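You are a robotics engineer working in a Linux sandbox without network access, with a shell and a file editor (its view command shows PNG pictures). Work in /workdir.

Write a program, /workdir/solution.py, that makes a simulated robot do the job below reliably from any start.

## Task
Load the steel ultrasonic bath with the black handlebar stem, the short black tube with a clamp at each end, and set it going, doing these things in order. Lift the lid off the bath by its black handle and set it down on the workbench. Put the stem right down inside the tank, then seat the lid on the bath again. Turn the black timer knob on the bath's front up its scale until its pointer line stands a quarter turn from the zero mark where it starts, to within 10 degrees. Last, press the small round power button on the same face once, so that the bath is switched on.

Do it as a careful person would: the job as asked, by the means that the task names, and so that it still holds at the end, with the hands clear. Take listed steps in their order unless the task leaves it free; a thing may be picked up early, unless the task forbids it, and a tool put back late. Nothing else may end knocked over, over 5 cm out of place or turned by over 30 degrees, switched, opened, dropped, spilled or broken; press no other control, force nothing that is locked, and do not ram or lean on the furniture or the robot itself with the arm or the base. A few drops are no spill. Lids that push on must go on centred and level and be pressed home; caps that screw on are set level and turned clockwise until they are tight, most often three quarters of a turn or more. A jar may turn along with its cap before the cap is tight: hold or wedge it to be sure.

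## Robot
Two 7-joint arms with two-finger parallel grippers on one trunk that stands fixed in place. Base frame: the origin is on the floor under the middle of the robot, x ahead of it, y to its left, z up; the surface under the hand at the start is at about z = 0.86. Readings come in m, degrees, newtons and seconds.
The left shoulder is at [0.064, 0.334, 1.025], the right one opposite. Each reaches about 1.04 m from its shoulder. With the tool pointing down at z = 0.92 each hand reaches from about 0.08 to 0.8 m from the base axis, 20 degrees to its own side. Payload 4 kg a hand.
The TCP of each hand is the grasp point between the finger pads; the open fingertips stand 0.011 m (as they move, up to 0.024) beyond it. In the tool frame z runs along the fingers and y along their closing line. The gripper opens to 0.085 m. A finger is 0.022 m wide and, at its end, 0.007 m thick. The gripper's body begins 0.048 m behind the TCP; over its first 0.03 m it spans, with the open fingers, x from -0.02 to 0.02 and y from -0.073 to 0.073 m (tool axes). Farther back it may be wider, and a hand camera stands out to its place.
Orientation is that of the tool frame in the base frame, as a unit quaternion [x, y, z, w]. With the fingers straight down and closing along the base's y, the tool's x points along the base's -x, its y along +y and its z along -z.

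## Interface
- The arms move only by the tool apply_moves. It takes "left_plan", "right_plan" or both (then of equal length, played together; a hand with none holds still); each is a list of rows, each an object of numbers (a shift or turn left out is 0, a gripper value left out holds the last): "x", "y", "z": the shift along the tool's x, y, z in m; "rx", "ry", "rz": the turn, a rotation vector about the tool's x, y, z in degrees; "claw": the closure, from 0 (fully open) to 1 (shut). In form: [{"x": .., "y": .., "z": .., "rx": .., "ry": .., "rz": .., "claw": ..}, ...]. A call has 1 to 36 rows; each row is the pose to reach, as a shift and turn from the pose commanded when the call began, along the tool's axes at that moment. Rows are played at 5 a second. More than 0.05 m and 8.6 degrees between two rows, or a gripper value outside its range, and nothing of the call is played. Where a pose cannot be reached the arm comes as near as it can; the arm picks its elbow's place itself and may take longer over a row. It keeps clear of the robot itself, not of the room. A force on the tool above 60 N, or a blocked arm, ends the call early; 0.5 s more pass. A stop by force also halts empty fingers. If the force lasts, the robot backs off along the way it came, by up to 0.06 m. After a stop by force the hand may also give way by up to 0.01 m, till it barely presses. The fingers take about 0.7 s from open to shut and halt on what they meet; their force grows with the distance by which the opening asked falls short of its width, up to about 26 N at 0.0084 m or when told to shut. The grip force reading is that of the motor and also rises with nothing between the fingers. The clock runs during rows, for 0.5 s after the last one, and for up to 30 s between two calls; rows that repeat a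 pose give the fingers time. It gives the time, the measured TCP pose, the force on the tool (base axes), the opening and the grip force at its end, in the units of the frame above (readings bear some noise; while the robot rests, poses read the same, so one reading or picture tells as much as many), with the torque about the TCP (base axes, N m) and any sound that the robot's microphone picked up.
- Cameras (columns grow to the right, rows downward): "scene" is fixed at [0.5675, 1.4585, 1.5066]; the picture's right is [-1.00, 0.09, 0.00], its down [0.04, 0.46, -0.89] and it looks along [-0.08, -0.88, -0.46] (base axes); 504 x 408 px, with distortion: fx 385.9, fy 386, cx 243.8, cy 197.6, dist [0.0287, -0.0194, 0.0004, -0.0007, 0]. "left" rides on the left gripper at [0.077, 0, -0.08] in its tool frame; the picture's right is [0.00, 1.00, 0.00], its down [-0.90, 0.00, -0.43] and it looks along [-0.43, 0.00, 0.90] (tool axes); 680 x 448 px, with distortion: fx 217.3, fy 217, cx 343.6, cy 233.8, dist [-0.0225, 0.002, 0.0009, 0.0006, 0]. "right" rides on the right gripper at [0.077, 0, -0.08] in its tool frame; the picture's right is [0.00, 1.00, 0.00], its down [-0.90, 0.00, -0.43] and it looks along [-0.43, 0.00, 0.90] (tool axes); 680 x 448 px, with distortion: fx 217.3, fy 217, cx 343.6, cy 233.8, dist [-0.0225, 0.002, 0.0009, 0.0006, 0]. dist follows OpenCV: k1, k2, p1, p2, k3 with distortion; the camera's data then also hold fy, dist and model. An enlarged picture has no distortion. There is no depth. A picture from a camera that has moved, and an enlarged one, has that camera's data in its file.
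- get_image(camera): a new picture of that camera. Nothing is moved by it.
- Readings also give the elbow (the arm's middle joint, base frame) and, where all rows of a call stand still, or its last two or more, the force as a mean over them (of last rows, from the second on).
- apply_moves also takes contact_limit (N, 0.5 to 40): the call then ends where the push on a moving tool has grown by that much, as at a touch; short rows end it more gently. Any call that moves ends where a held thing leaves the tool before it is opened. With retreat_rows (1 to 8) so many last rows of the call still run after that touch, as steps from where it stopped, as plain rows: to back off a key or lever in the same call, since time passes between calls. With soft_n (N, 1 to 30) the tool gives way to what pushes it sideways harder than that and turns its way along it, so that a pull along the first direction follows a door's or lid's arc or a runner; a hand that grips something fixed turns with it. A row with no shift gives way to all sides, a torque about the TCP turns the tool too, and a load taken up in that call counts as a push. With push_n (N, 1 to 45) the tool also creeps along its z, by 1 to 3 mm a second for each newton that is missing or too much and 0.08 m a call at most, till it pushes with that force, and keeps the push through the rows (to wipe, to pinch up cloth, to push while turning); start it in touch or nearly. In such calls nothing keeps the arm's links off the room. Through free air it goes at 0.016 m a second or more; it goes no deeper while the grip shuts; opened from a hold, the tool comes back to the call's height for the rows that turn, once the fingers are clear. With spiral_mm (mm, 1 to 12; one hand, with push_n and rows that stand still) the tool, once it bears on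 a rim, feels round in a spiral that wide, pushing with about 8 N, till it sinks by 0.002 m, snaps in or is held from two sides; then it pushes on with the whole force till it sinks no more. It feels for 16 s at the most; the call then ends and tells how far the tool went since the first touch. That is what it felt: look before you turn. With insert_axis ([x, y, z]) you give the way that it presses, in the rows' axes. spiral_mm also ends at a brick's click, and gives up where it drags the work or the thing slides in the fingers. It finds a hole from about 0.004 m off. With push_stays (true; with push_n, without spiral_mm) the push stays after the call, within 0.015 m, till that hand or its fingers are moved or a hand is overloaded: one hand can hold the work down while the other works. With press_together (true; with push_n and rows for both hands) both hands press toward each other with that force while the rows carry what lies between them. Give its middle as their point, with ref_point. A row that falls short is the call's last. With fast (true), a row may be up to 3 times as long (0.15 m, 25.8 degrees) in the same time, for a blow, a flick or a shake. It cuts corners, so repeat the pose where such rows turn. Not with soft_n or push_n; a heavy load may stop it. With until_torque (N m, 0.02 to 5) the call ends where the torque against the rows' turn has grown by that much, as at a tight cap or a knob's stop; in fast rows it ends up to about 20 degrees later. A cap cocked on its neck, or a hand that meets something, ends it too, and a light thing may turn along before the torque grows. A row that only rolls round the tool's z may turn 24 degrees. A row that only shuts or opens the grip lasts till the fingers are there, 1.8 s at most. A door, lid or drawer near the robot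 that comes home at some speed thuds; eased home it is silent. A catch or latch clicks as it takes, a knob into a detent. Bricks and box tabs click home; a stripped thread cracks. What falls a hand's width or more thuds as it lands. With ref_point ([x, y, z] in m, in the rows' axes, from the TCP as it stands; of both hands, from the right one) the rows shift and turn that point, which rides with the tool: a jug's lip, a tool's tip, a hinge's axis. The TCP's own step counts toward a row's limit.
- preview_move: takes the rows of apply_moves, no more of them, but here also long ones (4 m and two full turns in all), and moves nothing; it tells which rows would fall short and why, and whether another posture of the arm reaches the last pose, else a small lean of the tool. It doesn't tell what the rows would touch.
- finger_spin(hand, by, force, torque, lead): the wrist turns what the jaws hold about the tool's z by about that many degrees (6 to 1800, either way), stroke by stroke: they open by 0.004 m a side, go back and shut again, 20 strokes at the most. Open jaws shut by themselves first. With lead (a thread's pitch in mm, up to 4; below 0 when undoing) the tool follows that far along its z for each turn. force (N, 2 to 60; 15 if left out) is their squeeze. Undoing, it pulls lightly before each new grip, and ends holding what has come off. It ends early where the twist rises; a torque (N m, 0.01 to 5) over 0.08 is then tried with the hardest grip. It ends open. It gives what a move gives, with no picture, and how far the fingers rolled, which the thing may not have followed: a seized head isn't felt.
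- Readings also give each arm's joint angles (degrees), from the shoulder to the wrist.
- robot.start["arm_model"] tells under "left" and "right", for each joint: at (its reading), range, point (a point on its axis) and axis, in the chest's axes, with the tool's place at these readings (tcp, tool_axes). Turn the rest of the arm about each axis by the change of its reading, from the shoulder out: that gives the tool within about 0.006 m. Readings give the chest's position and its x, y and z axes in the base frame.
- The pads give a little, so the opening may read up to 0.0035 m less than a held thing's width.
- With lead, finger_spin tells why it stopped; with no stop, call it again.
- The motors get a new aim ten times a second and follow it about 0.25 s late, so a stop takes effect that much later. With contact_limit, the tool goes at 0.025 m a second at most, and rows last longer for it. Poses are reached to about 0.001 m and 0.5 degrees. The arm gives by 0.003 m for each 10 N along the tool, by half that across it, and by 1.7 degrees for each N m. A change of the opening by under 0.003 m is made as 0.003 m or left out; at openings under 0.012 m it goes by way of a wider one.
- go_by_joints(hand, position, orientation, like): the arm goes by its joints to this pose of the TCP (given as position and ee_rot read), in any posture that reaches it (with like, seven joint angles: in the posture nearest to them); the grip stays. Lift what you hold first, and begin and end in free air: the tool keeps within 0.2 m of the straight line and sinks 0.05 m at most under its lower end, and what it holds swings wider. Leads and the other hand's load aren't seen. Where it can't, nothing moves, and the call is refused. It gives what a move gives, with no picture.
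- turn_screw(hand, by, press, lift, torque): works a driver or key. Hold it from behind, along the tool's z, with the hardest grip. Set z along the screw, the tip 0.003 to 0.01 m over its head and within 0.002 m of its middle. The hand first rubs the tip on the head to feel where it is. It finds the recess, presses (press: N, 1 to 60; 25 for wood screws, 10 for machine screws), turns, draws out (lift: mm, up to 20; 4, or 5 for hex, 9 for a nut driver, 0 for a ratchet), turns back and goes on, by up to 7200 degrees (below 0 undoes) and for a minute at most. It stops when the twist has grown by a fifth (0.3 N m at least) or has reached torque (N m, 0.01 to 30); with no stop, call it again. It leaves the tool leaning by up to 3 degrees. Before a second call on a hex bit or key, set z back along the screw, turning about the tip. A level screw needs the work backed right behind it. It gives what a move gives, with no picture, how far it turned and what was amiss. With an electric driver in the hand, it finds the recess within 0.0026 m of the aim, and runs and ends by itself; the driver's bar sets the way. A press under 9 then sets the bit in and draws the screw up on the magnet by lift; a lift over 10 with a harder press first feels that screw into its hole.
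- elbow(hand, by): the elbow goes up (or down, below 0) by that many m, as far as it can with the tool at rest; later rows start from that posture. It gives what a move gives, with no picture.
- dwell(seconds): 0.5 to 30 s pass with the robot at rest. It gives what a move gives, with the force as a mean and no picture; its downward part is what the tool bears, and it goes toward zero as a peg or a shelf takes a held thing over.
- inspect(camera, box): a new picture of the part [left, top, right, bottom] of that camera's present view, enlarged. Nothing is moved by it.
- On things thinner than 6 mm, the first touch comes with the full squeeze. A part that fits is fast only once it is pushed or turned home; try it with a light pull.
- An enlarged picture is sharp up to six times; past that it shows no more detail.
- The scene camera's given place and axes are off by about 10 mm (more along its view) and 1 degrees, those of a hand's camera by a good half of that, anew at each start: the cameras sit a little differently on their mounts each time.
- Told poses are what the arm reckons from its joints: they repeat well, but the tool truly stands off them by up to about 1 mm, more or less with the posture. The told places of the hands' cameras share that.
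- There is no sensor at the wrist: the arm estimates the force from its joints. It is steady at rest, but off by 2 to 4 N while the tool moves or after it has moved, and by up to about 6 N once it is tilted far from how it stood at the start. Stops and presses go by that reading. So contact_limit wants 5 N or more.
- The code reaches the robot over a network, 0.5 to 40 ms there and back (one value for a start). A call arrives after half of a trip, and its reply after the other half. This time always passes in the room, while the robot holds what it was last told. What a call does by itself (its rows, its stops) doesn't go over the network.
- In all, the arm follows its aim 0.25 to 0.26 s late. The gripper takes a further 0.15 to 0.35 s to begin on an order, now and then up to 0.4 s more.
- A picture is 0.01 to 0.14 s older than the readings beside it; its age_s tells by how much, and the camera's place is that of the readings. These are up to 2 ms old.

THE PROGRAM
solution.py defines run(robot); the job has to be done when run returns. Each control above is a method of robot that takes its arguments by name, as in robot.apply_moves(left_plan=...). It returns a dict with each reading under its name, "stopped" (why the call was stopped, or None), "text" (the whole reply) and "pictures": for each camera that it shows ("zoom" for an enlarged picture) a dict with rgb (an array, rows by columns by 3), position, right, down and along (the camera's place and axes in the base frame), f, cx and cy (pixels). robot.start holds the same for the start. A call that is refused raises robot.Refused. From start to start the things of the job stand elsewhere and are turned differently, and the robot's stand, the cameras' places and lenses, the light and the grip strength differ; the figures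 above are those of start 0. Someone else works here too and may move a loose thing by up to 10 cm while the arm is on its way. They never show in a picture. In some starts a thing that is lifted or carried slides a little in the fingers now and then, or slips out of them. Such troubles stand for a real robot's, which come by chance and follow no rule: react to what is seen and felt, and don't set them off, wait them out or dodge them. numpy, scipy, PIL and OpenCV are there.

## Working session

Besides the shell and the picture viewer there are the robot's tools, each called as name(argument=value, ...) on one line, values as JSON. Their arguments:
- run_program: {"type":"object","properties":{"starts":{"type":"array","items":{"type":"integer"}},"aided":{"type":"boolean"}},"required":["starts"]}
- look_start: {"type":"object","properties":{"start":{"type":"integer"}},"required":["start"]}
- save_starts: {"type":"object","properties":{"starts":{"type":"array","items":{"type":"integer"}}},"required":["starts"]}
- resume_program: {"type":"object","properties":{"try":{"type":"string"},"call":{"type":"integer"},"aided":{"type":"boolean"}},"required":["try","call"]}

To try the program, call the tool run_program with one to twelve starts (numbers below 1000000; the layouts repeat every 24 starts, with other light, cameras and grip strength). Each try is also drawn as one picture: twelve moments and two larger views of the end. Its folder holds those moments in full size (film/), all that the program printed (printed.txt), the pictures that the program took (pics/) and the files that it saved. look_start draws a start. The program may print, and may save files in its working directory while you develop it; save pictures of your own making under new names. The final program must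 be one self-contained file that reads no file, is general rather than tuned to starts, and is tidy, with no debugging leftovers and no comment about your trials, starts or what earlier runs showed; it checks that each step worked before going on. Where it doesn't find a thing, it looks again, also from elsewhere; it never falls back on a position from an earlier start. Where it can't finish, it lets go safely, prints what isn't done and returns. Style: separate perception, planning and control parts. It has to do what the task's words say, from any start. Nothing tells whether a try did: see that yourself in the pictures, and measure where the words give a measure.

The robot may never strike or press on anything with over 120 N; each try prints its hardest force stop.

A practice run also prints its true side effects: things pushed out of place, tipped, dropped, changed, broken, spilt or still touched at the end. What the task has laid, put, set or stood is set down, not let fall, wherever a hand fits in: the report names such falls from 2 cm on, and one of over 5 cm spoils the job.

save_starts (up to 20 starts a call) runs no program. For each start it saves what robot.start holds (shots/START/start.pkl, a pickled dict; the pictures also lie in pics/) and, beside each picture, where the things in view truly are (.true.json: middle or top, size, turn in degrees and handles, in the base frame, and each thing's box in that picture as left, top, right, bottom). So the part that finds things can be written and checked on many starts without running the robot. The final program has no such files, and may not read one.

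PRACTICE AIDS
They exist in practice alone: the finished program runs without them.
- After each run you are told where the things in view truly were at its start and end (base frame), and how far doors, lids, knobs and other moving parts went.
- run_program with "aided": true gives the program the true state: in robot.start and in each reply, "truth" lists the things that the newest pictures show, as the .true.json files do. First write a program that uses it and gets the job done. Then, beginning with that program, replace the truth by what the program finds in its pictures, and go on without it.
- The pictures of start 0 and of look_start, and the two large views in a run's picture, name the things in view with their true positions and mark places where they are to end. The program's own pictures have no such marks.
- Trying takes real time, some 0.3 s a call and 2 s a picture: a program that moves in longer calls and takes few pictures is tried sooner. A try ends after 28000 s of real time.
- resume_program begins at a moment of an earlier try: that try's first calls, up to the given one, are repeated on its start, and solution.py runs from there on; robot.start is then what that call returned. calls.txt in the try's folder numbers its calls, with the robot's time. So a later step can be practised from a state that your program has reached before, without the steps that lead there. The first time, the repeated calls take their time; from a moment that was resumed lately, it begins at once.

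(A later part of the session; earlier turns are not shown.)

```bash
cd /workdir && cat dev/common.py dev/tail_log.py dev/tail_resume.py dev/x2.py dev/pics.py; ls shots shots/0; cat shots/0/pics/*right*.true.json | head -120
```

```text
import sys,glob,pickle,json,time
src=''.join(open(f).read() for f in sorted(glob.glob('/workdir/src/*.py')))
open('/workdir/dev/_all.py','w').write(src)
from _all import *
def load(f): return pickle.load(open(f,'rb'))
def truth(s):
    T={}
    for c in ['scene','left','right']:
        for t in json.load(open(f'/workdir/shots/{s%24}/pics/000_{c}.true.json'))['things']: T[t['name']]=t
    return T
def tpose(t,z): return flat_pose(t['centre'][0],t['centre'][1],z,t['yaw'])
def rpose(r,h): return pose(r[h+'_position'],Rotation.from_quat(r[h+'_ee_rot']).as_matrix())
def start_view(s,h):
    d=load(f'/workdir/shots/{s}/start.pkl'); return View(d['pictures'][h],Mount(),rpose(d,h),d[h+'_width'])
def dots(im,v,P,col=(0,255,0),sc=1):
    uv,d=v.project(np.asarray(P).reshape(-1,3))
    for u in uv[d>0.01]:
        if abs(u).max()<5000: cv2.circle(im,tuple(int(round(k)) for k in (u+0.5)*sc-0.5),0 if sc==1 else 1,col,-1)
def tile(ims,cols,f='view/t.png'):
    ims=list(ims)
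    while len(ims)%cols: ims.append(np.zeros_like(ims[0]))
    cv2.imwrite('/workdir/'+f,np.vstack([np.hstack(ims[i:i+cols]) for i in range(0,len(ims),cols)])[:,:,::-1])
def survey(f):
    d=load(f); m=Mount(); d['views']=[View(p,m,t,min(o,0.085)) for p,t,o in d['data']]; d['mount']=m; return d
def show(T): return f"{np.round(origin(T)*1000,1)} yaw {yaw_of(T):.2f} tilt {tilt_of(T):.2f}"
def overlay(v,T,edges_for,half=0.1,size=440,g=0.6):
    c,d=v.project(origin(T)); r=half*v.focal[0]/d; sc=size/(2*r)
    M=np.array([[sc,0,size/2-sc*c[0]],[0,sc,size/2-sc*c[1]]])
    im=cv2.warpAffine((255*(v.rgb/255.)**g).astype(np.uint8),M,(size,size),flags=cv2.INTER_CUBIC)
    e=edges_for(place(inverse(T),[v.eye])[0]); uv,dd=v.project(place(T,e.points)); uv=uv*sc+M[:,2]
    for u in uv[dd>0.01]:
        if abs(u).max()<5000: cv2.circle(im,tuple(int(round(k)) for k in u),1,(0,255,0),-1)
    return im
def runlog(r):
    d=load(glob.glob(f'/workdir/runs/{r}*/log.pkl')[0]); V=[]
    for e in d['log']:
        if e['picture']['rgb'].ndim<3: e['picture']['rgb']=cv2.imdecode(e['picture']['rgb'],1)
        m=Mount(); m.error=d['log'][-1]['error'] if e['side']==d['log'][-1]['side'] else np.eye(4); v=View(e['picture'],m,e['tool'],e['opening']); v.e=e; v.tool=e['tool']; V.append(v)
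    d['V']=V; d['side']=d['log'][-1]['side']; st=d['start']
    d['chain']=Chain(st['arm_model'][d['side']],pose(st['chest position'],np.transpose(st['chest axes']))); return d
def label(v,i):
    im=cv2.resize(v.rgb,(680,448)).copy(); cv2.putText(im,f"{i} {v.e['step']} t={v.e['time']:.0f}",(5,18),0,0.6,(0,255,0),2); return im


# ---- development only
import pickle as _pk, time as _time, sys as _sys
_LOG, _STEP, _JOB, _LINES = [], ["survey"], [], []
_print = print
def _note(*a):
    _LINES.append(' '.join(str(x) for x in a))
def print(*a):
    _note('PRINT', *a); _print(_STEP[0], *(str(x)[:110] for x in a))
def _sh(T): return f"{np.round(origin(T)*1000,1)} y{yaw_of(T):.1f} t{tilt_of(T):.1f}"
_view_of = Arm.view_of
def _logged(self, picture):
    p = dict(picture); p['rgb'] = cv2.imencode('.png', np.ascontiguousarray(p['rgb']), [cv2.IMWRITE_PNG_COMPRESSION, 1])[1]
    _LOG.append(dict(picture=p, tool=self.tool, opening=min(self.opening, FULL_OPENING), side=self.side,
                     error=self.mount.error.copy(), time=self.reading["time_s"], joints=self.joints, step=_STEP[0]))
    _note(f"  picture {len(_LOG)-1} t={self.reading['time_s']} by {_sys._getframe(2).f_code.co_name}")
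    return _view_of(self, picture)
Arm.view_of = _logged
def _wrap(name):
    f = getattr(Job, name)
    def g(self, *a, **k):
        _STEP[0] = name; _JOB[:] = [self]; _note('STEP', name, self.arm.reading['time_s'], 'calls', _CALLS[0])
        r = f(self, *a, **k); _note('  ->', r); return r
    g.__name__ = name
    setattr(Job, name, g)
for _n in ("lid_is_off", "take_off_lid", "stem_is_in", "load_stem", "lid_is_seated", "seat_lid", "timer_is_set", "turn_knob", "bath_is_on", "press_button"):
    _wrap(_n)
_DEPTH = [0]
def _spy(name, start=None):
    f = globals()[name]
    def g(*a, **k):
        _DEPTH[0] += 1
        try: r = f(*a, **k)
        finally: _DEPTH[0] -= 1
        if _DEPTH[0] == 0:
            if isinstance(r, Found):
                extra = '' if start is None else 'moved ' + _sh(inverse(a[start]) @ r.pose)
                if name == 'fit_held_stem': extra = 'moved ' + _sh(a[2] @ inverse(a[1]) @ r.pose)
                _note(f"    {name} {r.score:.2f} {_sh(r.pose)} {'' if r.shape is None else r.shape.width} {extra}")
            else: _note(f"    {name} {r}")
        return r
    globals()[name] = g
for _n, _s in (("fit_edges", 1), ("fit_stem", 1), ("fit_held_stem", None), ("search_stem", None), ("search_lid", None), ("search_bath", None), ("pointer_angle", None), ("display_is_lit", None), ("calibrate", None)):
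    _spy(_n, _s)
_begin = Hand.begin
def _b(self, ways, purpose):
    w = _begin(self, ways, purpose); _note(f"    way to {purpose}: {len(ways)} ways, merit {w.merit:.1f}, end {_sh(w.waypoints[-1])}", np.round(np.degrees(self.arm.joints)), w.detail[1:] if purpose in ('the knob', 'the stem') else ''); return w
Hand.begin = _b
_pinch = Arm.pinch
def _p(self, *a):
    try: _pinch(self, *a)
    finally: _note('    pinch', self.opening, self.force)
Arm.pinch = _p
_feel = Hand.feel_along
def _f(self, w, *a, **k):
    try: return _feel(self, w, *a, **k)
    finally: _note('    felt: left', np.round(1000 * (origin(w[-1]) - origin(self.arm.tool)), 1), self.arm.force)
Hand.feel_along = _f
_CALLS = [0]
class _Spy:
    def __init__(self, robot): self._r = robot
    def __getattr__(self, n):
        f = getattr(self._r, n)
        if n in ('start', 'Refused') or not callable(f): return f
        def g(**k):
            _CALLS[0] += 1
            try: r = f(**k)
            except self._r.Refused as e: _note(f'    refused {n}', str(e)[:150]); raise
            if r.get('stopped'): _note(f'    stop (call {_CALLS[0]})', r['stopped'][:150])
            if r.get('heard'): _note(f'    heard (call {_CALLS[0]})', r['heard'])
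            if n == 'preview_move' and 'every row is in reach' not in r['text']: _note('    preview', r['text'][:200].replace('\n', ' '))
            return r
        return g
_run = run
def run(robot):
    np.set_printoptions(precision=4, suppress=True, linewidth=200)
    t0 = _time.time()
    try:
        _run(_Spy(robot))
    finally:
        w = _JOB[0].world if _JOB else None
        _note('real', round(_time.time() - t0), 'cpu', round(_time.process_time()))
        start = {k: v for k, v in robot.start.items() if k != "pictures"}
        open('notes.txt', 'w').write('\n'.join(_LINES) + '\n')
        _pk.dump(dict(log=_LOG, start=start, bath=w and w.bath, bench=w and w.bench, lid=w and w.lid, stem=w and w.stem and (w.stem.pose, STEM_SHAPES.index(w.stem.shape))), open("log.pkl", "wb"))


# ---- development only
import pickle as _pk, glob as _glob
def rebuild(robot, name):
    np.set_printoptions(precision=4, suppress=True, linewidth=200)
    d = _pk.load(open(_glob.glob(f'/workdir/runs/{name}*/log.pkl')[0], 'rb'))
    now = dict(robot.start); robot.start = {**d['start'], **now}
    side = d['log'][-1]['side']; arm = Arm(robot, side); arm.mount.error = d['log'][-1]['error']
    S = [e for e in d['log'] if e['step'] == 'survey' and e['side'] == side][-8:]
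    for e in S:
        if e['picture']['rgb'].ndim < 3: e['picture']['rgb'] = cv2.imdecode(e['picture']['rgb'], 1)
    views = [View(e['picture'], arm.mount, e['tool'], e['opening']) for e in S]
    room = Room(d['bench'], (0.12, d['bath'][1, 3] - 0.45), (1.0, d['bath'][1, 3] + 0.7))
    for v in views: room.add(v)
    world = World(room, d['bath']); world.lid = d['lid']
    stem = search_stem(views, Surface(d['bath'], 0.0), room.low, room.high)
    if stem.score > 0.55: world.note_stem(stem)
    return Job(Scout(Hand(arm, world), Lens(views[-1], S[-1]['tool']))), d
def true(robot, side, name):
    t = robot.get_image(camera=side)['truth']; t = t['things'] if isinstance(t, dict) else t
    return next((x for x in t if x['name'] == name), None)

def run(robot):
    job, d = rebuild(robot, '016_start6'); arm, world = job.arm, job.world
    def rep(tag):
        t = true(robot, 'left', 'handlebar stem'); print(tag, origin(arm.tool), arm.force, arm.opening, t and (place(inverse(world.bath), [t['centre']])[0], t['yaw'], t['tilt'], t['foot_top_z']))
    arm.wait(); rep('start')
    for k in range(3):
        arm.play([inverse(arm.tool) @ raised(arm.tool, -0.0015)] * 3); rep('press')
    arm.set_opening(0.037); rep('open'); arm.wait(1.5); rep('later')
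    arm.go(raised(arm.tool, 0.1), step=0.01); rep('up')
from common import *
d=runlog(sys.argv[1]); idx=eval(sys.argv[2]); V=d['V']; idx=[i%len(V) for i in idx if i<len(V)]
w=int(sys.argv[4]) if len(sys.argv)>4 else 500
tile([cv2.resize(label(V[i],i),(w,w*448//680),interpolation=cv2.INTER_AREA) for i in idx],int(sys.argv[3]))
shots:
0
1
10
11
12
13
14
15
16
17
18
19
2
20
21
22
23
3
4
5
6
7
8
9

shots/0:
pics
start.pkl
{"time_s": 0.0, "things": [{"name": "bath lid", "centre": [0.752, -0.279, 1.056], "size": [0.262, 0.168, 0.031], "yaw": -123.0, "tilt": 0, "foot_top_z": [1.04, 1.071], "handles": [[0.752, -0.279, 1.066]], "box": [241, 354, 385, 428]}, {"name": "plywood workbench", "top": [0.65, 0.4, 0.86], "size": [1.1, 0.86], "yaw": -90.0}, {"name": "handlebar stem", "centre": [0.304, -0.13, 0.881], "size": [0.144, 0.041, 0.042], "yaw": -25.0, "tilt": 0, "foot_top_z": [0.86, 0.902], "box": [360, 132, 411, 211]}, {"name": "ultrasonic bath", "centre": [0.752, -0.279, 0.95], "size": [0.27, 0.176, 0.18], "yaw": -123.0, "tilt": 0, "foot_top_z": [0.86, 1.04], "box": [240, 292, 387, 398]}, {"name": "ultrasonic bath timer knob", "centre": [0.653, -0.254, 0.892], "handles": [[0.652, -0.253, 0.892]], "moves": "turns", "axis": [0.84, -0.55, 0.0], "pivot": [0.66, -0.259, 0.892], "now": 0.0, "shut_open": [0.0, 270.0], "box": [322, 306, 332, 317]}, {"name": "ultrasonic bath power button", "centre": [0.625, -0.308, 0.886], "handles": [[0.623, -0.307, 0.886]], "moves": "slides", "axis": [0.84, -0.55, 0.0], "now": -0.0, "shut_open": [0.0, 0.002]}, {"name": "thickness gauge plunger", "centre": [0.4, -0.27, 1.01], "moves": "slides", "axis": [0.0, 0.0, -1.0], "now": -0.0, "shut_open": [0.0, 0.03], "box": [293, 221, 317, 269]}, {"name": "thickness gauge power button", "centre": [0.38, -0.292,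 0.955], "moves": "slides", "axis": [1.0, 0.0, 0.0], "now": -0.0, "shut_open": [0.0, 0.003], "box": [294, 220, 302, 227]}, {"name": "nail brush", "centre": [0.3, 0.3, 0.877], "size": [0.095, 0.036, 0.034], "yaw": 0.0, "tilt": 0, "foot_top_z": [0.86, 0.894], "box": [579, 144, 630, 196]}, {"name": "feeler arm", "centre": [0.551, -0.53, 1.025], "handles": [[0.571, -0.53, 1.033]], "moves": "turns", "axis": [0.0, 1.0, 0.0], "pivot": [0.538, -0.53, 0.978], "now": 105.0, "shut_open": [-3.0, 105.0], "box": [143, 295, 189, 347]}]}
```

```bash
cd /workdir && cat runs/016_start6/notes.txt | cut -c1-200; cat runs/016_start6/printed.txt | head -30
```

```text
  picture 0 t=0.0 by <genexpr>
    search_bath 1.00 [738.6 293.4 860. ] y-78.5 t0.0  
  picture 1 t=0.0 by <genexpr>
    search_bath 0.84 [732.5 288.8 860. ] y-81.4 t0.0  
  picture 2 t=25.4 by survey
  picture 3 t=28.8 by survey
  picture 4 t=31.2 by survey
  picture 5 t=33.6 by survey
  picture 6 t=36.7 by survey
  picture 7 t=39.8 by survey
  picture 8 t=42.8 by survey
  picture 9 t=46.6 by survey
    calibrate 0.8598561354947548
    search_bath 0.83 [741.2 291.9 859.9] y-79.2 t0.0  
    fit_edges 0.71 [741.9 292.4 859.9] y-79.0 t0.0  moved [-0.4  0.8  0. ] y0.2 t0.0
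    search_stem 0.52 [463.5 477.9 880.9] y-13.9 t0.0 0.031 
STEP lid_is_off 46.6 calls 19
    way to look: 104 ways, merit -10.7, end [ 710.   356.2 1134.8] y-64.0 t165.0 [ -5.  40. -10.  23.   6. 102.  64.] 
  picture 10 t=75.2 by views
    search_lid 0.05 [544.5 279.9 859.9] y-91.7 t0.0  
    search_lid 0.74 [ 739.5  292.9 1039.9] y-79.5 t0.0  
  -> False
STEP take_off_lid 75.2 calls 23
    way to carry the lid: 42 ways, merit 2.4, end [527.4 579.2 941.7] y-19.0 t160.0 [ 4. 41. -8. 24. 12. 96. 73.] 
  picture 11 t=86.1 by watch
    fit_edges 0.99 [ 739.9  292.6 1039.9] y-79.5 t0.0  moved [0.4 0.3 0. ] y0.0 t0.0
  picture 12 t=87.6 by watch
    fit_edges 0.97 [ 739.6  292.5 1039.9] y-79.5 t0.0  moved [ 0.1 -0.2  0. ] y0.0 t0.0
    felt: left [-0.   0.1 -0.7] [0.4 0.1 3.1]
    pinch 0.0076 [ 0.4 -0.8 -0.2]
    felt: left [ 0.5  0.2 -0.9] [ 0.2 -1.1 -0.3]
    stop (call 41) stopped in row 13 (left hand): the force on the tool changed by as much as was asked; the commanded pose now lies on the row's line, as far along as t
    felt: left [-0.3  0.3 -5.1] [ 0.6 -0.1  2.3]
  -> None
STEP lid_is_off 109.0 calls 42
    way to look: 217 ways, merit -6.9, end [ 472.7  634.9 1134.8] y-31.3 t165.0 [-41.  17.  -4.  61.  -1.  86.  68.] 
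  picture 13 t=118.0 by views
    search_lid 0.87 [531.5 593.5 859.9] y-18.3 t0.0  
    search_lid 0.00 [0. 0. 0.] y0.0 t0.0  
  -> True
STEP stem_is_in 118.0 calls 49
    way to look: 239 ways, merit -10.1, end [ 308.7  592.8 1140.8] y-45.0 t165.0 [-50.  -4.   0.  86.  -4.  84.  94.] 
  picture 14 t=124.8 by views
    search_stem 0.64 [468.7 477.8 880.9] y-13.2 t0.0 0.031 
    search_stem 0.00 [0. 0. 0.] y0.0 t0.0  
    search_stem 0.00 [0. 0. 0.] y0.0 t0.0  
  -> False
STEP load_stem 124.8 calls 54
    way to the stem: 48 ways, merit 31.3, end [429.7 487.  888.6] y-13.2 t165.0 [-38.   4.  -7.  78. -10.  87.  44.] (0.056,)
  picture 15 t=136.1 by watch
    fit_stem 0.64 [457.7 479.6 880.9] y-13.6 t0.0 0.031 moved [-11.1  -0.8   0. ] y-0.4 t0.0
  picture 16 t=137.6 by watch
    fit_stem 0.80 [454.5 480.2 880.9] y-13.5 t0.0 0.031 moved [-3.3 -0.1  0. ] y0.1 t0.0
  picture 17 t=139.2 by watch
    fit_stem 0.80 [454.5 480.2 880.9] y-13.5 t0.0 0.031 moved [ 0. -0.  0.] y-0.1 t0.0
    felt: left [-0.4 -0.1 -0.4] [ 0.5 -0.2  1.9]
    pinch 0.0308 [1.2 0.1 1.9]
  picture 18 t=145.4 by pick_up_stem
    fit_held_stem 0.93 [450.7 479.9 951.4] y-13.4 t4.0 0.031 moved [-3.3 -1.4  0.8] y-0.1 t3.8
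    refused go_by_joints it found no way there; nothing moved
    way to the tank: 2 ways, merit -60.1, end [ 747.6  326.6 1009.2] y-85.3 t153.3 [13. 43.  2. 24. 28. 98. 84.] 
  picture 19 t=155.1 by load_stem
    fit_edges 0.71 [740.1 293.  859.9] y-79.6 t0.0  moved [-0.9 -1.7  0. ] y-0.6 t0.0
    fit_held_stem 0.87 [ 745.6  304.5 1129.8] y-79.8 t40.5 0.031 moved [ 0.7  0.5 -0.5] y0.1 t0.2
    stop (call 78) stopped in row 5 (left hand): the force on the tool changed by as much as was asked; the commanded pose now lies on the row's line, as far along as th
    felt: left [-0.4  0.5 -7. ] [-0.3  1.2 -0.9]
  -> None
STEP stem_is_in 167.5 calls 80
    way to look: 139 ways, merit -8.1, end [ 710.   356.2 1134.8] y-64.0 t165.0 [ -5.  40.  -7.  24.   4. 102.  64.] 
  picture 20 t=176.3 by views
    search_stem 0.37 [642.9 402.3 880.9] y98.4 t0.0 0.031 
    search_stem 0.72 [749.8 321.3 937.9] y97.4 t0.0 0.04 
    search_stem 0.33 [ 680.4  316.2 1057.9] y-79.6 t0.0 0.04 
    fit_edges 0.87 [740.6 294.3 859.9] y-79.6 t0.0  moved [-2.  -0.9  0. ] y-0.6 t0.0
  -> True
STEP lid_is_seated 176.3 calls 87
    way to look: 220 ways, merit -6.2, end [ 485.8  649.1 1140.8] y-51.1 t165.0 [-41.  20.  -5.  57.  -0.  88.  88.] 
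  picture 21 t=186.3 by views
    search_lid 0.91 [531.4 593.3 859.9] y-18.3 t0.0  
    search_lid 0.00 [0. 0. 0.] y0.0 t0.0  
  -> False
STEP seat_lid 186.3 calls 92
    way to carry the lid: 8 ways, merit 8.4, end [ 721.9  288.6 1121.7] y-79.0 t160.0 [-18.  20.   2.  58.  15.  89.  39.] 
  picture 22 t=197.8 by watch
    fit_edges 0.67 [516.6 597.  859.9] y-18.3 t0.0  moved [-15.2  -1.2   0. ] y0.0 t0.0
  picture 23 t=199.3 by watch
    fit_edges 0.00 [516.6 597.  859.9] y-18.3 t0.0  moved [-0. -0.  0.] y0.0 t0.0
PRINT Trouble: the lid is no longer where it was.
STEP lid_is_seated 201.7 calls 101
    way to look: 220 ways, merit -7.0, end [ 470.3  630.1 1134.8] y-31.7 t165.0 [-37.  16.   0.  62.  -2.  86.  68.] 
  picture 24 t=207.4 by views
    search_lid 0.94 [443.3 630.9 859.9] y-20.0 t0.0  
    search_lid 0.00 [0. 0. 0.] y0.0 t0.0  
  -> False
STEP seat_lid 207.4 calls 106
    way to carry the lid: 8 ways, merit 8.4, end [ 721.9  288.6 1121.7] y-79.0 t160.0 [-27.  10.   2.  72.  13.  83.  49.] 
  picture 25 t=217.4 by watch
    fit_edges 1.00 [442.2 631.2 859.9] y-20.0 t0.0  moved [-1.2 -0.1  0. ] y-0.0 t0.0
  picture 26 t=218.9 by watch
    fit_edges 0.99 [442.2 631.  859.9] y-20.0 t0.0  moved [ 0.  -0.2  0. ] y-0.0 t0.0
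    felt: left [-0.8 -0.6 -0.7] [-0.2  0.7  0.3]
    pinch 0.0076 [-0.2  1.4  0.4]
    felt: left [ 0.  -0.7  0.7] [ 0.7  0.1 -1.1]
    stop (call 126) stopped in row 11 (left hand): the force on the tool changed by as much as was asked; the commanded pose now lies on the row's line, as far along as t
    felt: left [-0.5 -0.5 -7.1] [-0.4 -0.5  2.2]
  -> None
STEP lid_is_seated 243.7 calls 127
    way to look: 104 ways, merit -9.4, end [ 710.   356.2 1134.8] y-64.0 t165.0 [ -6.  40. -11.  24.   6. 102.  64.] 
  picture 27 t=250.8 by views
    search_lid 0.04 [544.  279.2 859.9] y-89.9 t0.0  
    search_lid 0.79 [ 741.4  293.9 1039.9] y-78.4 t0.0  
  -> True
STEP timer_is_set 250.8 calls 134
    way to look: 102 ways, merit -15.1, end [ 632.4  162.6 1002.2] y-159.3 t135.0 [ 23.  10.   1.  86.  16.  41. 137.] 
  picture 28 t=262.4 by views
  picture 29 t=262.4 by read_panel
    fit_edges 0.79 [741.6 295.5 859.9] y-78.2 t0.0  moved [-3.1  0.3  0. ] y0.8 t0.0
    pointer_angle 0.10010043112924905
    display_is_lit False
  -> False
STEP turn_knob 262.4 calls 140
    way to the knob: 3 ways, merit 41.1, end [635.3 233.5 903.1] y-4.5 t136.9 [ 31.  12.   7.  80.  29.  61. -40.] (np.float64(7.5), np.float64(20.0))
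    felt: left [-0.4 -0.2 -0.6] [-1.1 -0.2  1.3]
    pinch 0.0232 [-1.5  2.   2. ]
    pinch 0.0232 [-0.4  2.3  1.5]
    pinch 0.0232 [-0.5  1.9  1.7]
    pinch 0.0232 [-1.4  1.4  1.3]
    pinch 0.0232 [-0.8  3.4  1.6]
    pinch 0.0237 [-1.5  1.9  1.7]
    pinch 0.0232 [-1.9  1.7  0.8]
    pinch 0.0232 [-0.2  1.9  0.7]
  -> None
STEP timer_is_set 345.0 calls 191
    way to look: 102 ways, merit -17.0, end [ 632.4  162.6 1002.2] y-159.3 t135.0 [ 22.  10.   0.  86.  16.  41. 136.] 
  picture 30 t=363.4 by views
  picture 31 t=363.4 by read_panel
    fit_edges 0.79 [742.  295.7 859.9] y-78.2 t0.0  moved [-3.2  0.7  0. ] y0.8 t0.0
    pointer_angle 80.01101342545304
    display_is_lit False
  -> False
STEP turn_knob 363.4 calls 199
    way to the knob: 3 ways, merit 39.9, end [635.2 234.  903.2] y-2.7 t137.8 [ 30.  12.   6.  80.  29.  61. -40.] (np.float64(7.5), np.float64(17.5))
    felt: left [0.1 0.2 0.1] [-1.3  0.1  0.8]
    pinch 0.0232 [-0.9  2.7  0.5]
    heard (call 207) click
  -> None
STEP timer_is_set 391.9 calls 211
    way to look: 102 ways, merit -17.0, end [ 632.4  162.6 1002.2] y-159.3 t135.0 [ 21.  10.  -1.  86.  16.  42. 137.] 
  picture 32 t=410.9 by views
  picture 33 t=410.9 by read_panel
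    fit_edges 0.80 [741.7 295.5 859.9] y-78.3 t0.0  moved [-3.   0.4  0. ] y0.7 t0.0
    pointer_angle 90.34995456697652
    display_is_lit False
  -> True
STEP bath_is_on 410.9 calls 219
  picture 34 t=410.9 by views
  picture 35 t=410.9 by read_panel
    fit_edges 0.81 [741.8 295.6 859.9] y-78.3 t0.0  moved [-3.1  0.5  0. ] y0.8 t0.0
    pointer_angle 89.47862758054282
    display_is_lit False
  -> False
STEP press_button 410.9 calls 221
    way to the button: 10 ways, merit 38.0, end [646.7 181.  901.1] y-163.3 t148.5 [ 16.  17.  -3.  69.   8.  64. 146.] 
    heard (call 228) click
  -> None
STEP bath_is_on 428.7 calls 228
    way to look: 102 ways, merit -12.2, end [627.  163.2 975.8] y-163.8 t150.0 [ 19.  18.  -2.  66.   8.  67. 145.] 
  picture 36 t=438.6 by views
  picture 37 t=438.6 by read_panel
    fit_edges 0.87 [741.4 295.3 859.9] y-78.4 t0.0  moved [-2.9  0.1  0. ] y0.6 t0.0
    pointer_angle 89.77866472518502
    display_is_lit True
  -> True
PRINT The job is done.
real 493 cpu 80
seat_lid Trouble: the lid is no longer where it was.
bath_is_on The job is done.
```

```bash
cd /workdir && grep -v "picture " runs/016_start0/notes.txt | cut -c1-220 | head -120; ls runs/016_start0; cat runs/018_start6/printed.txt
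```

```text
    search_bath 0.69 [328.  -46.5 860. ] y-12.0 t0.0  
    search_bath 0.97 [ 750.6 -283.5  860. ] y-122.8 t0.0  
    calibrate 0.8601561296591322
    search_bath 0.71 [ 750.4 -280.1  860.2] y-123.5 t0.0  
    fit_edges 0.84 [ 752.1 -279.5  860.2] y-122.9 t0.0  moved [-1.5  1.   0. ] y0.6 t0.0
    search_stem 0.81 [ 305.4 -131.8  881.2] y-24.6 t0.0 0.031 
STEP lid_is_off 33.6 calls 19
    way to look: 99 ways, merit -10.6, end [ 712.5 -212.7 1135. ] y-56.7 t165.0 [  9.  40.  -9.  24.   9. 102. -68.] 
    search_lid 0.31 [ 579.5 -495.1  860.2] y-89.2 t0.0  
    search_lid 0.79 [ 751.3 -279.7 1040.2] y-123.3 t0.0  
  -> False
STEP take_off_lid 64.0 calls 23
    way to carry the lid: 46 ways, merit 9.3, end [586.7 -93.3 941.4] y-119.3 t157.7 [  -4.   41.   -5.   25.   -8.   95. -124.] 
    fit_edges 0.99 [ 751.  -279.8 1040.2] y-123.3 t0.0  moved [ 0.2 -0.2  0. ] y-0.0 t0.0
    fit_edges 1.00 [ 750.8 -280.3 1040.2] y-123.3 t0.0  moved [0.5 0.  0. ] y-0.0 t0.0
    felt: left [ 0.1 -0.9 -0. ] [ 0.9  1.5 -0.4]
    pinch 0.0077 [ 0.   0.3 -0.6]
    felt: left [-0.2 -0.4 -0. ] [ 1.1  0.3 -1.8]
    stop (call 42) stopped in row 12 (right hand): the force on the tool changed by as much as was asked; the commanded pose now lies on the row's line, as far along as 
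    felt: left [-0.2 -0.3 -5.8] [0.2 1.1 0.6]
  -> None
STEP lid_is_off 99.9 calls 43
    way to look: 197 ways, merit -7.8, end [ 565.2  -14.8 1141.7] y-55.9 t165.0 [ 31.  32.  -5.  38.   5.  95. -89.] 
    search_lid 0.79 [607.3 -80.6 860.2] y-122.8 t0.0  
    search_lid 0.00 [0. 0. 0.] y0.0 t0.0  
  -> True
STEP stem_is_in 110.8 calls 50
    way to look: 231 ways, merit -7.0, end [ 255.   -74.3 1141.7] y-61.1 t180.0 [  46.    2.   -6.   79.    0.  100. -114.] 
    search_stem 0.81 [ 304.6 -131.8  881.2] y-24.6 t0.0 0.031 
    search_stem 0.00 [0. 0. 0.] y0.0 t0.0  
    search_stem 0.00 [0. 0. 0.] y0.0 t0.0  
  -> False
STEP load_stem 118.0 calls 55
    way to the stem: 48 ways, merit 32.0, end [ 268.1 -115.2  888.9] y-24.6 t165.0 [ 51.  -4. -13.  86.  14.  97. -86.] (0.056,)
    fit_stem 0.83 [ 304.3 -132.4  881.2] y-24.3 t0.0 0.031 moved [-0.  -0.6  0. ] y0.3 t0.0
    fit_stem 0.81 [ 304.2 -132.3  881.2] y-24.1 t0.0 0.031 moved [-0.1  0.1  0. ] y0.2 t0.0
    felt: left [ 0.3 -0.7  0.1] [0.6 1.7 0.5]
    pinch 0.0307 [ 1.6  0.3 -0.6]
    fit_held_stem 0.93 [ 302.4 -133.3  951. ] y-23.5 t2.4 0.031 moved [-0.8 -1.3  0.3] y0.4 t2.6
    way to the tank: 2 ways, merit -57.1, end [ 753.7 -269.2 1001.4] y-117.7 t164.3 [  -3.   40.   -3.   25.  -14.   94. -121.] 
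    fit_edges 0.83 [ 751.2 -279.7  860.2] y-123.3 t0.0  moved [ 0.6 -0.6  0. ] y-0.4 t0.0
    fit_held_stem 0.71 [ 744.8 -280.9 1129.7] y-107.9 t52.8 0.031 moved [ -5.5   2.  -16.6] y0.0 t13.8
    refused go_by_joints it found no way there; nothing moved
    refused go_by_joints it found no way there; nothing moved
    way to the tank: 2 ways, merit -59.0, end [ 763.4 -267.5 1012.6] y-122.8 t170.9 [   6.   39.    5.   24.   -3.   94. -126.] 
    fit_edges 0.82 [ 751.6 -279.7  860.2] y-123.3 t0.0  moved [ 0.5 -0.3  0. ] y-0.4 t0.0
    fit_held_stem 0.77 [ 753.8 -289.4 1138.7] y-102.5 t58.0 0.031 moved [ 1.1  0.7 -6.5] y-1.9 t12.8
    refused go_by_joints it found no way there; nothing moved
    refused go_by_joints it found no way there; nothing moved
    way to the tank: 2 ways, merit -60.9, end [ 750.8 -284.3 1018.1] y-119.3 t169.0 [  10.   38.    8.   24.    2.   96. -123.] 
    fit_edges 0.78 [ 751.5 -279.1  860.2] y-123.3 t0.0  moved [ 0.  -0.6  0. ] y-0.5 t0.0
    fit_held_stem 0.70 [ 741.4 -300.7 1149.3] y-105.1 t43.3 0.031 moved [-3.   0.  -0.4] y0.8 t10.4
PRINT Trouble: the stem keeps sliding in the fingers.
    way to lay the thing back: 1 ways, merit 0.0, end [ 267.6 -115.9  888.9] y-24.1 t165.0 [ 40.  -4. -18.  85.  14.  96. -81.] 
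    stop (call 95) stopped in row 23 (right hand): the held thing left the tool; the commanded pose is now the measured one
STEP stem_is_in 176.5 calls 98
    way to look: 230 ways, merit -7.0, end [ 233.7 -100.  1135. ] y-21.9 t165.0 [ 50. -14.  -5.  93.   3.  86. -76.] 
    search_stem 0.80 [ 305.8 -131.1  881.2] y-37.3 t0.0 0.031 
    search_stem 0.00 [0. 0. 0.] y0.0 t0.0  
    search_stem 0.00 [0. 0. 0.] y0.0 t0.0  
  -> False
STEP load_stem 181.3 calls 103
    way to the stem: 48 ways, merit 32.0, end [ 274.  -106.8  888.9] y-37.3 t165.0 [ 56.   0.  -5.  82.  15. 100. -96.] (0.056,)
    fit_stem 0.80 [ 302.9 -135.1  881.2] y-38.3 t0.0 0.031 moved [ 0.1 -5.   0. ] y-0.9 t0.0
    fit_stem 0.00 [ 304.2 -136.   881.2] y-34.9 t0.0 0.031 moved [1.6 0.1 0. ] y3.4 t0.0
PRINT Trouble: the stem is no longer where it was.
STEP stem_is_in 195.1 calls 112
    way to look: 230 ways, merit -6.8, end [ 249.6  -76.7 1141.7] y-41.4 t165.0 [ 55. -10.  -2.  90.   4.  85. -98.] 
    search_stem 0.80 [ 273.8 -190.   881.2] y-57.2 t0.0 0.031 
    search_stem 0.00 [0. 0. 0.] y0.0 t0.0  
    search_stem 0.00 [0. 0. 0.] y0.0 t0.0  
  -> False
STEP load_stem 199.8 calls 117
    way to the stem: 48 ways, merit 33.0, end [ 251.3 -155.2  888.4] y-57.2 t155.0 [-41. -20. -75.  84.   5. 101. -90.] (0.056,)
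    fit_stem 0.86 [ 273.  -189.7  881.2] y-57.4 t0.0 0.031 moved [-0.7 -0.4  0. ] y-0.2 t0.0
    fit_stem 0.85 [ 273.  -189.7  881.2] y-57.2 t0.0 0.031 moved [ 0. -0.  0.] y0.1 t0.0
    felt: left [ 0.2 -0.1 -0.5] [1.4 0.3 2. ]
    pinch 0.0307 [ 1.  -0.1  2.1]
    fit_held_stem 0.94 [ 271.4 -189.6  949.8] y-57.2 t2.5 0.031 moved [-1.7 -1.  -1.4] y0.1 t2.6
    refused go_by_joints it found no way there; nothing moved
    refused go_by_joints it found no way there; nothing moved
    way to the tank: 2 ways, merit -55.7, end [ 729.1 -321.2  996.9] y58.1 t176.3 [  0.  39.  -8.  26.   9. 102.  54.] 
    fit_edges 0.92 [ 751.5 -281.5  860.2] y-123.1 t0.0  moved [2.  0.7 0. ] y-0.2 t0.0
    fit_held_stem 0.74 [ 738.3 -303.1 1116.4] y52.0 t22.0 0.031 moved [-7.  -0.8 -8.1] y-0.5 t1.6
    way to the tank: 2 ways, merit -53.9, end [ 734.9 -311.8  996.5] y57.2 t177.0 [  0.  40.  -8.  24.   8. 102.  53.] 
    fit_edges 0.99 [ 752.2 -280.6  860.2] y-123.2 t0.0  moved [0.8 0.7 0. ] y-0.3 t0.0
    fit_held_stem 0.76 [ 741.7 -294.8 1121.6] y51.7 t14.3 0.031 moved [-4.7  0.2  2.2] y-2.2 t8.4
    refused go_by_joints it found no way there; nothing moved
    refused go_by_joints it found no way there; nothing moved
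PRINT Trouble: the arm has no way to the tank.
    way to lay the thing back: 1 ways, merit 0.0, end [ 250.6 -154.9  888.4] y-57.2 t155.0 [-41. -21. -75.  84.   5. 101. -89.] 
STEP stem_is_in 268.7 calls 156
    way to look: 231 ways, merit -7.2, end [ 228.5 -127.6 1141.7] y-66.7 t180.0 [  47.   -6.   -3.   86.   -0.  100. -116.] 
    search_stem 0.78 [ 272.4 -190.4  881.2] y-57.3 t0.0 0.031 
    search_stem 0.00 [0. 0. 0.] y0.0 t0.0  
    search_stem 0.00 [0. 0. 0.] y0.0 t0.0  
  -> False
STEP load_stem 276.7 calls 161
    way to the stem: 48 ways, merit 33.0, end [ 250.1 -155.6  888.4] y-57.3 t155.0 [-40. -21. -74.  85.   5. 101. -90.] (0.056,)
    fit_stem 0.83 [ 272.1 -190.5  881.2] y-57.1 t0.0 0.031 moved [-0.1 -0.3  0. ] y0.1 t0.0
    fit_stem 0.81 [ 272.3 -190.4  881.2] y-57.2 t0.0 0.031 moved [0.  0.2 0. ] y-0.1 t0.0
    felt: left [ 0.4 -0.9  0.1] [1.  1.3 2.4]
    pinch 0.0307 [1.7 1.  1.7]
    fit_held_stem 0.95 [ 270.7 -190.4  950.5] y-56.7 t1.9 0.031 moved [-0.4 -1.4 -0.6] y0.3 t1.8
    stop (call 176) stopped in row 7 (right hand): the held thing left the tool; the commanded pose is now the measured one
    heard (call 176) thud
PRINT Trouble: stopped in row 7 (right hand): the held thing left the tool; the commanded pose is now the measured one.
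STEP stem_is_in 301.0 calls 176
    way to look: 139 ways, merit -10.2, end [ 177.2 -128.2 1135. ] y-18.3 t165.0 [ 28. -23. -19.  97.  -6.  89. -65.] 
    search_stem 0.82 [ 234.3 -228.9  881.2] y-104.2 t0.0 0.031 
    search_stem 0.00 [0. 0. 0.] y0.0 t0.0  
    search_stem 0.00 [0. 0. 0.] y0.0 t0.0  
  -> False
STEP load_stem 308.2 calls 181
    way to the stem: 48 ways, merit 32.0, end [ 244.2 -190.1  888.9] y75.8 t165.0 [ 41.  -2.  -5.  84.   7. 111.  32.] (0.056,)
    fit_stem 0.82 [ 235.1 -228.6  881.2] y-103.3 t0.0 0.031 moved [-0.5  0.6  0. ] y0.9 t0.0
    fit_stem 0.83 [ 235.  -228.4  881.2] y-103.2 t0.0 0.031 moved [-0.1 -0.1  0. ] y0.1 t0.0
    felt: left [-0.   0.1  0.5] [0.  1.2 1.3]
    pinch 0.0307 [1.  2.1 1.1]
    fit_held_stem 0.93 [ 235.1 -226.2  953.7] y-104.0 t2.5 0.031 moved [-2.7 -0.1  2.7] y-0.5 t2.1
calls.txt
film
film.png
log.pkl
notes.txt
pics
printed.txt
solution.py
start [0.7476 0.3266 1.0151] [-0.1 -0.4  0.5] 0.0308 (array([-0.0067,  0.0106,  0.1241]), -83.0, 41, [0.919, 1.048])
press [0.7475 0.3268 1.0149] [0.1 0.3 2.8] 0.0308 (array([-0.0067,  0.0106,  0.1231]), -83.0, 40, [0.919, 1.048])
press [0.7474 0.3265 1.015 ] [-0.2 -0.1  3.7] 0.0308 (array([-0.0067,  0.0106,  0.1231]), -83.0, 41, [0.919, 1.048])
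press [0.7474 0.3267 1.0148] [-0.7  0.2  5.6] 0.0308 (array([-0.0067,  0.0106,  0.1231]), -83.0, 40, [0.919, 1.048])
open [0.7474 0.3266 1.0148] [ 0.1 -1.   0.4] 0.0368 (array([-0.0218,  0.0115,  0.0811]), -82.0, 0, [0.92, 0.962])
later [0.7474 0.3266 1.0148] [-0.3 -1.   0.5] 0.0368 (array([-0.0218,  0.0115,  0.0811]), -82.0, 0, [0.92, 0.962])
Traceback (most recent call last):
  File "solution.py", line 1928, in run
    arm.go(raised(arm.tool, 0.1), step=0.01); rep('up')
    ~~~~~~^^^^^^^^^^^^^^^^^^^^^^^^^^^^^^^^^^
  File "solution.py", line 1402, in go
    raise Trouble(stop)
<run_path>.Trouble: the arm fell short
```

```bash
cd /workdir && grep -v "picture \|search_stem 0.00\|search_lid" runs/016_start1/notes.txt | cut -c1-190 | sed -n 14,140p; cat runs/017_start1/printed.txt | cut -c1-200 | head -20
```

```text
    felt: left [-0.4  0.7  0.2] [-0.2  1.3  1.7]
    pinch 0.0081 [-0.4  1.1  3.2]
    felt: left [-0.1  0.4 -0.5] [0.2 1.6 0.6]
    stop (call 43) stopped in row 12 (right hand): the force on the tool changed by as much as was asked; the commanded pose now lies on the row's line, as far along as 
    felt: left [-0.9 -0.3 -6.7] [-1.5  0.   1. ]
  -> None
STEP lid_is_off 97.7 calls 44
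    way to look: 147 ways, merit -8.8, end [ 674.4   25.9 1136.5] y-57.9 t150.0 [ 32.  38.   0.  33.   4.  79. -88.] 
  -> True
STEP stem_is_in 107.8 calls 51
    way to look: 222 ways, merit -6.4, end [ 387.1  -15.  1131. ] y-46.9 t165.0 [ 42.   9.  -5.  72.   4.  84. -93.] 
    search_stem 0.75 [440.8 -78.9 880.8] y25.7 t0.0 0.031 
  -> False
STEP load_stem 115.0 calls 56
    way to the stem: 48 ways, merit 33.0, end [403.5 -96.8 888. ] y25.7 t155.0 [ 36.  -7.  -3.  92.   5.  71. -14.] (0.056,)
    fit_stem 0.73 [440.8 -79.4 880.8] y25.5 t0.0 0.031 moved [-0.3 -0.5  0. ] y-0.1 t0.0
    fit_stem 0.74 [441.  -79.2 880.8] y25.5 t0.0 0.031 moved [0.3 0.1 0. ] y0.0 t0.0
    felt: left [ 0.5 -0.2 -0.3] [-0.6  0.2  1.4]
    pinch 0.0308 [-0.4 -0.5 -0.3]
    fit_held_stem 0.94 [438.1 -79.9 951.4] y25.6 t4.2 0.031 moved [-2.   0.2  0.1] y0.4 t4.1
    refused go_by_joints it found no way there; nothing moved
    refused go_by_joints it found no way there; nothing moved
PRINT Trouble: the arm has no way to the tank.
    way to lay the thing back: 1 ways, merit 0.0, end [403.7 -97.  888. ] y25.5 t155.0 [ 29.  -4.  -8.  89.   4.  70. -12.] 
    stop (call 77) stopped in row 15 (right hand): the held thing left the tool; the commanded pose is now the measured one
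    heard (call 77) thud
STEP stem_is_in 152.1 calls 80
    way to look: 222 ways, merit -7.1, end [ 375.1 -121.4 1112.8] y33.4 t165.0 [27. -2. -6. 84. -0. 83.  0.] 
    search_stem 0.78 [432.2 -93.4 880.8] y34.0 t0.0 0.031 
  -> False
STEP load_stem 157.0 calls 85
    way to the stem: 48 ways, merit 33.0, end [ 397.9 -116.6  888. ] y34.0 t155.0 [25. -6. -5. 91. -2. 70.  4.] (0.056,)
    fit_stem 0.81 [431.9 -93.  880.8] y34.2 t0.0 0.031 moved [-0.1  0.6  0. ] y0.3 t0.0
    fit_stem 0.83 [431.8 -93.1 880.8] y34.1 t0.0 0.031 moved [-0.1 -0.   0. ] y-0.1 t0.0
    felt: left [ 0.5 -0.5  0.3] [-0.8  0.7  1.3]
    pinch 0.0308 [-0.4  1.5  1.2]
    fit_held_stem 0.92 [430.3 -94.  951.2] y34.2 t4.0 0.031 moved [-1.7  0.2  0.4] y-0.2 t4.0
    refused go_by_joints it found no way there; nothing moved
    refused go_by_joints it found no way there; nothing moved
    refused go_by_joints it found no way there; nothing moved
    refused go_by_joints it found no way there; nothing moved
PRINT Trouble: the arm has no way to the tank.
    way to lay the thing back: 1 ways, merit 0.0, end [ 397.5 -116.2  888. ] y34.1 t155.0 [30. -6. -1. 91. -2. 70.  3.] 
    stop (call 110) stopped in row 23 (right hand): the held thing left the tool; the commanded pose is now the measured one
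STEP stem_is_in 194.5 calls 113
    way to look: 224 ways, merit -7.0, end [ 365.3 -134.4 1112.8] y32.5 t165.0 [27. -4. -5. 86. -0. 83.  1.] 
    search_stem 0.77 [436.1 -90.3 880.8] y34.1 t0.0 0.031 
  -> False
STEP load_stem 199.4 calls 118
    way to the stem: 48 ways, merit 33.0, end [ 401.8 -113.5  888. ] y34.1 t155.0 [26. -5. -4. 90. -2. 70.  4.] (0.056,)
    fit_stem 0.76 [436.1 -90.4 880.8] y33.4 t0.0 0.031 moved [-0.  -0.1  0. ] y-0.7 t0.0
    fit_stem 0.78 [436.2 -90.2 880.8] y33.7 t0.0 0.031 moved [0.2 0.2 0. ] y0.3 t0.0
    felt: left [ 0.1 -0.  -0.3] [0.1 0.8 1.4]
    pinch 0.0308 [-0.7  0.4  1.1]
    fit_held_stem 0.92 [433.9 -92.1 951.9] y33.9 t4.3 0.031 moved [-2.2  0.2  0.2] y0.1 t4.3
    refused go_by_joints it found no way there; nothing moved
    refused go_by_joints it found no way there; nothing moved
PRINT Trouble: the arm has no way to the tank.
    way to lay the thing back: 1 ways, merit 0.0, end [ 401.7 -113.1  888. ] y33.7 t155.0 [25. -5. -6. 90. -2. 70.  3.] 
STEP stem_is_in 238.6 calls 144
    way to look: 224 ways, merit -7.0, end [ 369.7 -131.5 1112.8] y32.5 t165.0 [30. -3. -2. 85. -0. 83.  0.] 
    search_stem 0.78 [436.9 -89.9 880.8] y33.5 t0.0 0.031 
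  -> False
STEP load_stem 243.6 calls 149
    way to the stem: 48 ways, merit 33.0, end [ 402.4 -112.8  888. ] y33.5 t155.0 [29. -9. -2. 94. -2. 70.  3.] (0.056,)
    fit_stem 0.71 [436.6 -90.1 880.8] y33.3 t0.0 0.031 moved [-0.4  0.   0. ] y-0.1 t0.0
    fit_stem 0.73 [436.6 -90.1 880.8] y33.3 t0.0 0.031 moved [-0. -0.  0.] y-0.0 t0.0
    felt: left [-0.3  0.3 -0.3] [-1.6  0.6  1.3]
    pinch 0.0308 [-1.3  1.3  1. ]
    fit_held_stem 0.91 [433.3 -91.1 950.2] y34.0 t3.8 0.031 moved [-2.5  0.6 -0.6] y0.2 t3.8
    stop (call 164) stopped in row 7 (right hand): the held thing left the tool; the commanded pose is now the measured one
    heard (call 164) thud
PRINT Trouble: stopped in row 7 (right hand): the held thing left the tool; the commanded pose is now the measured one.
STEP stem_is_in 266.2 calls 164
    way to look: 137 ways, merit -9.2, end [ 335.  -153.7 1112.8] y32.5 t165.0 [28. -9. -4. 90. -1. 83.  1.] 
    search_stem 0.61 [323.3  25.4 880.8] y7.9 t0.0 0.031 
    way to look: 124 ways, merit -9.1, end [ 317.8 -164.6 1121.3] y32.5 t150.0 [ 30. -22.  -1. 104.  -2.  68.   2.] 
    search_stem 0.78 [322.2  37.9 877.8] y0.2 t0.0 0.04 
  -> False
STEP load_stem 277.8 calls 174
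    way to the stem: 48 ways, merit 33.8, end [282.1  37.8 885.5] y0.2 t165.0 [ 64.  12.  -6.  69.  15.  94. -68.] (0.065,)
    fit_stem 0.96 [323.1  37.1 877.8] y-1.2 t0.0 0.04 moved [ 0.9 -0.8  0. ] y-1.4 t0.0
    fit_stem 0.97 [323.2  37.1 877.8] y-1.2 t0.0 0.04 moved [ 0.1 -0.   0. ] y-0.0 t0.0
    felt: left [-0.8 -0.2 -0.2] [-0.3  0.9  0.6]
    pinch 0.0408 [0.3 1.7 1.3]
    fit_held_stem 0.99 [321.8  37.4 948.6] y-2.2 t3.6 0.04 moved [-0.7  0.2  0.3] y-0.6 t3.5
    refused go_by_joints it found no way there; nothing moved
    refused go_by_joints it found no way there; nothing moved
PRINT Trouble: the arm has no way to the tank.
    way to lay the thing back: 1 ways, merit 0.0, end [283.1  38.  885.5] y-1.2 t165.0 [ 63.  12.  -7.  68.  16.  94. -70.] 
STEP stem_is_in 317.2 calls 198
    way to look: 225 ways, merit -7.1, end [ 242.1   49.7 1123.9] y-6.5 t165.0 [ 61.   5.  -6.  77.   4.  84. -73.] 
    search_stem 0.54 [323.9  27.9 877.8] y178.5 t0.0 0.04 
    way to look: 186 ways, merit -5.4, end [ 213.     9.1 1143.9] y-6.5 t165.0 [ 60.  -2.  -8.  84.   3.  83. -74.] 
    search_stem 0.90 [322.9  38.3 877.8] y-0.9 t0.0 0.04 
  -> False
STEP load_stem 327.5 calls 208
    way to the stem: 48 ways, merit 33.8, end [282.9  39.  885.5] y-0.9 t165.0 [ 65.  12.  -5.  69.  15.  94. -69.] (0.065,)
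    fit_stem 0.97 [322.8  38.  877.8] y-1.3 t0.0 0.04 moved [-0.2 -0.3  0. ] y-0.4 t0.0
    fit_stem 0.95 [322.6  38.  877.8] y-1.3 t0.0 0.04 moved [-0.2 -0.   0. ] y0.1 t0.0
    felt: left [-0.  -0.4  0.6] [1.5 0.8 1.7]
    pinch 0.0408 [1.6 0.9 1.5]
    stop (call 220) stopped in row 6 (right hand): the held thing left the tool; the commanded pose is now the measured one
PRINT Trouble: stopped in row 6 (right hand): the held thing left the tool; the commanded pose is now the measured one.
    way to lay the thing back: 1 ways, merit 0.0, end [282.6  38.9 885.5] y-1.3 t165.0 [ 64.  12.  -6.  68.  16.  94. -70.] 
STEP stem_is_in 364.3 calls 229
    way to look: 225 ways, merit -7.1, end [ 241.6   50.4 1123.9] y-6.3 t165.0 [ 62.   4.  -5.  78.   4.  83. -72.] 
    search_stem 0.92 [312.9  -8.8 877.8] y31.7 t0.0 0.04 
  -> False
PRINT Not done: putting the stem into the tank, seating the lid, setting the timer, switching the bath on.
real 499 cpu 84
None 0.0 19.2 [0.2826 0.0386 1.006 ]
{'name': 'handlebar stem', 'centre': [0.382, -0.124, 0.881], 'size': [0.144, 0.041, 0.042], 'yaw': 25.0, 'tilt': 0, 'foot_top_z': [0.86, 0.902]} 0.0
{'name': 'handlebar stem', 'centre': [0.382, -0.124, 0.881], 'size': [0.144, 0.041, 0.042], 'yaw': 25.0, 'tilt': 0, 'foot_top_z': [0.86, 0.902]} 0.0
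{'name': 'handlebar stem', 'centre': [0.382, -0.124, 0.881], 'size': [0.144, 0.041, 0.042], 'yaw': 25.0, 'tilt': 0, 'foot_top_z': [0.86, 0.902]} 0.0
```

```bash
cd /workdir && tail -32 runs/016_start1/calls.txt | cut -c1-260; ls runs/016_start1/film runs/016_start1/pics | head -40
```

```text
194 325.0 s apply_moves
195 326.5 s go_by_joints
196 326.6 s preview_move
197 327.5 s apply_moves
198 327.6 s get_image
199 330.9 s apply_moves
200 334.0 s go_by_joints
201 334.0 s preview_move
202 335.1 s apply_moves
203 337.3 s apply_moves
204 337.3 s get_image
205 338.9 s dwell
206 338.9 s get_image
207 340.1 s apply_moves
208 342.0 s apply_moves
209 343.6 s apply_moves
210 345.6 s apply_moves
211 347.1 s apply_moves
212 349.0 s apply_moves
213 350.0 s go_by_joints
214 350.1 s preview_move
215 352.0 s apply_moves
216 358.6 s apply_moves
217 359.9 s apply_moves
218 361.2 s apply_moves
219 364.3 s apply_moves
220 366.0 s apply_moves
221 368.0 s go_by_joints
222 368.0 s preview_move
223 369.9 s apply_moves
224 369.9 s get_image
225 372.6 s apply_moves
runs/016_start1/film:
00_0s.png
01_22s.png
02_64s.png
03_84s.png
04_102s.png
05_124s.png
06_156s.png
07_189s.png
08_227s.png
09_268s.png
10_319s.png
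11_373s.png

runs/016_start1/pics:
000_left.json
000_left.png
000_right.json
000_right.png
000_scene.json
000_scene.png
001_left.json
001_left.png
002_right.json
002_right.png
006_right.json
006_right.png
009_right.json
009_right.png
011_right.json
011_right.png
013_right.json
013_right.png
016_right.json
016_right.png
018_right.json
018_right.png
021_right.json
021_right.png
023_right.json
```

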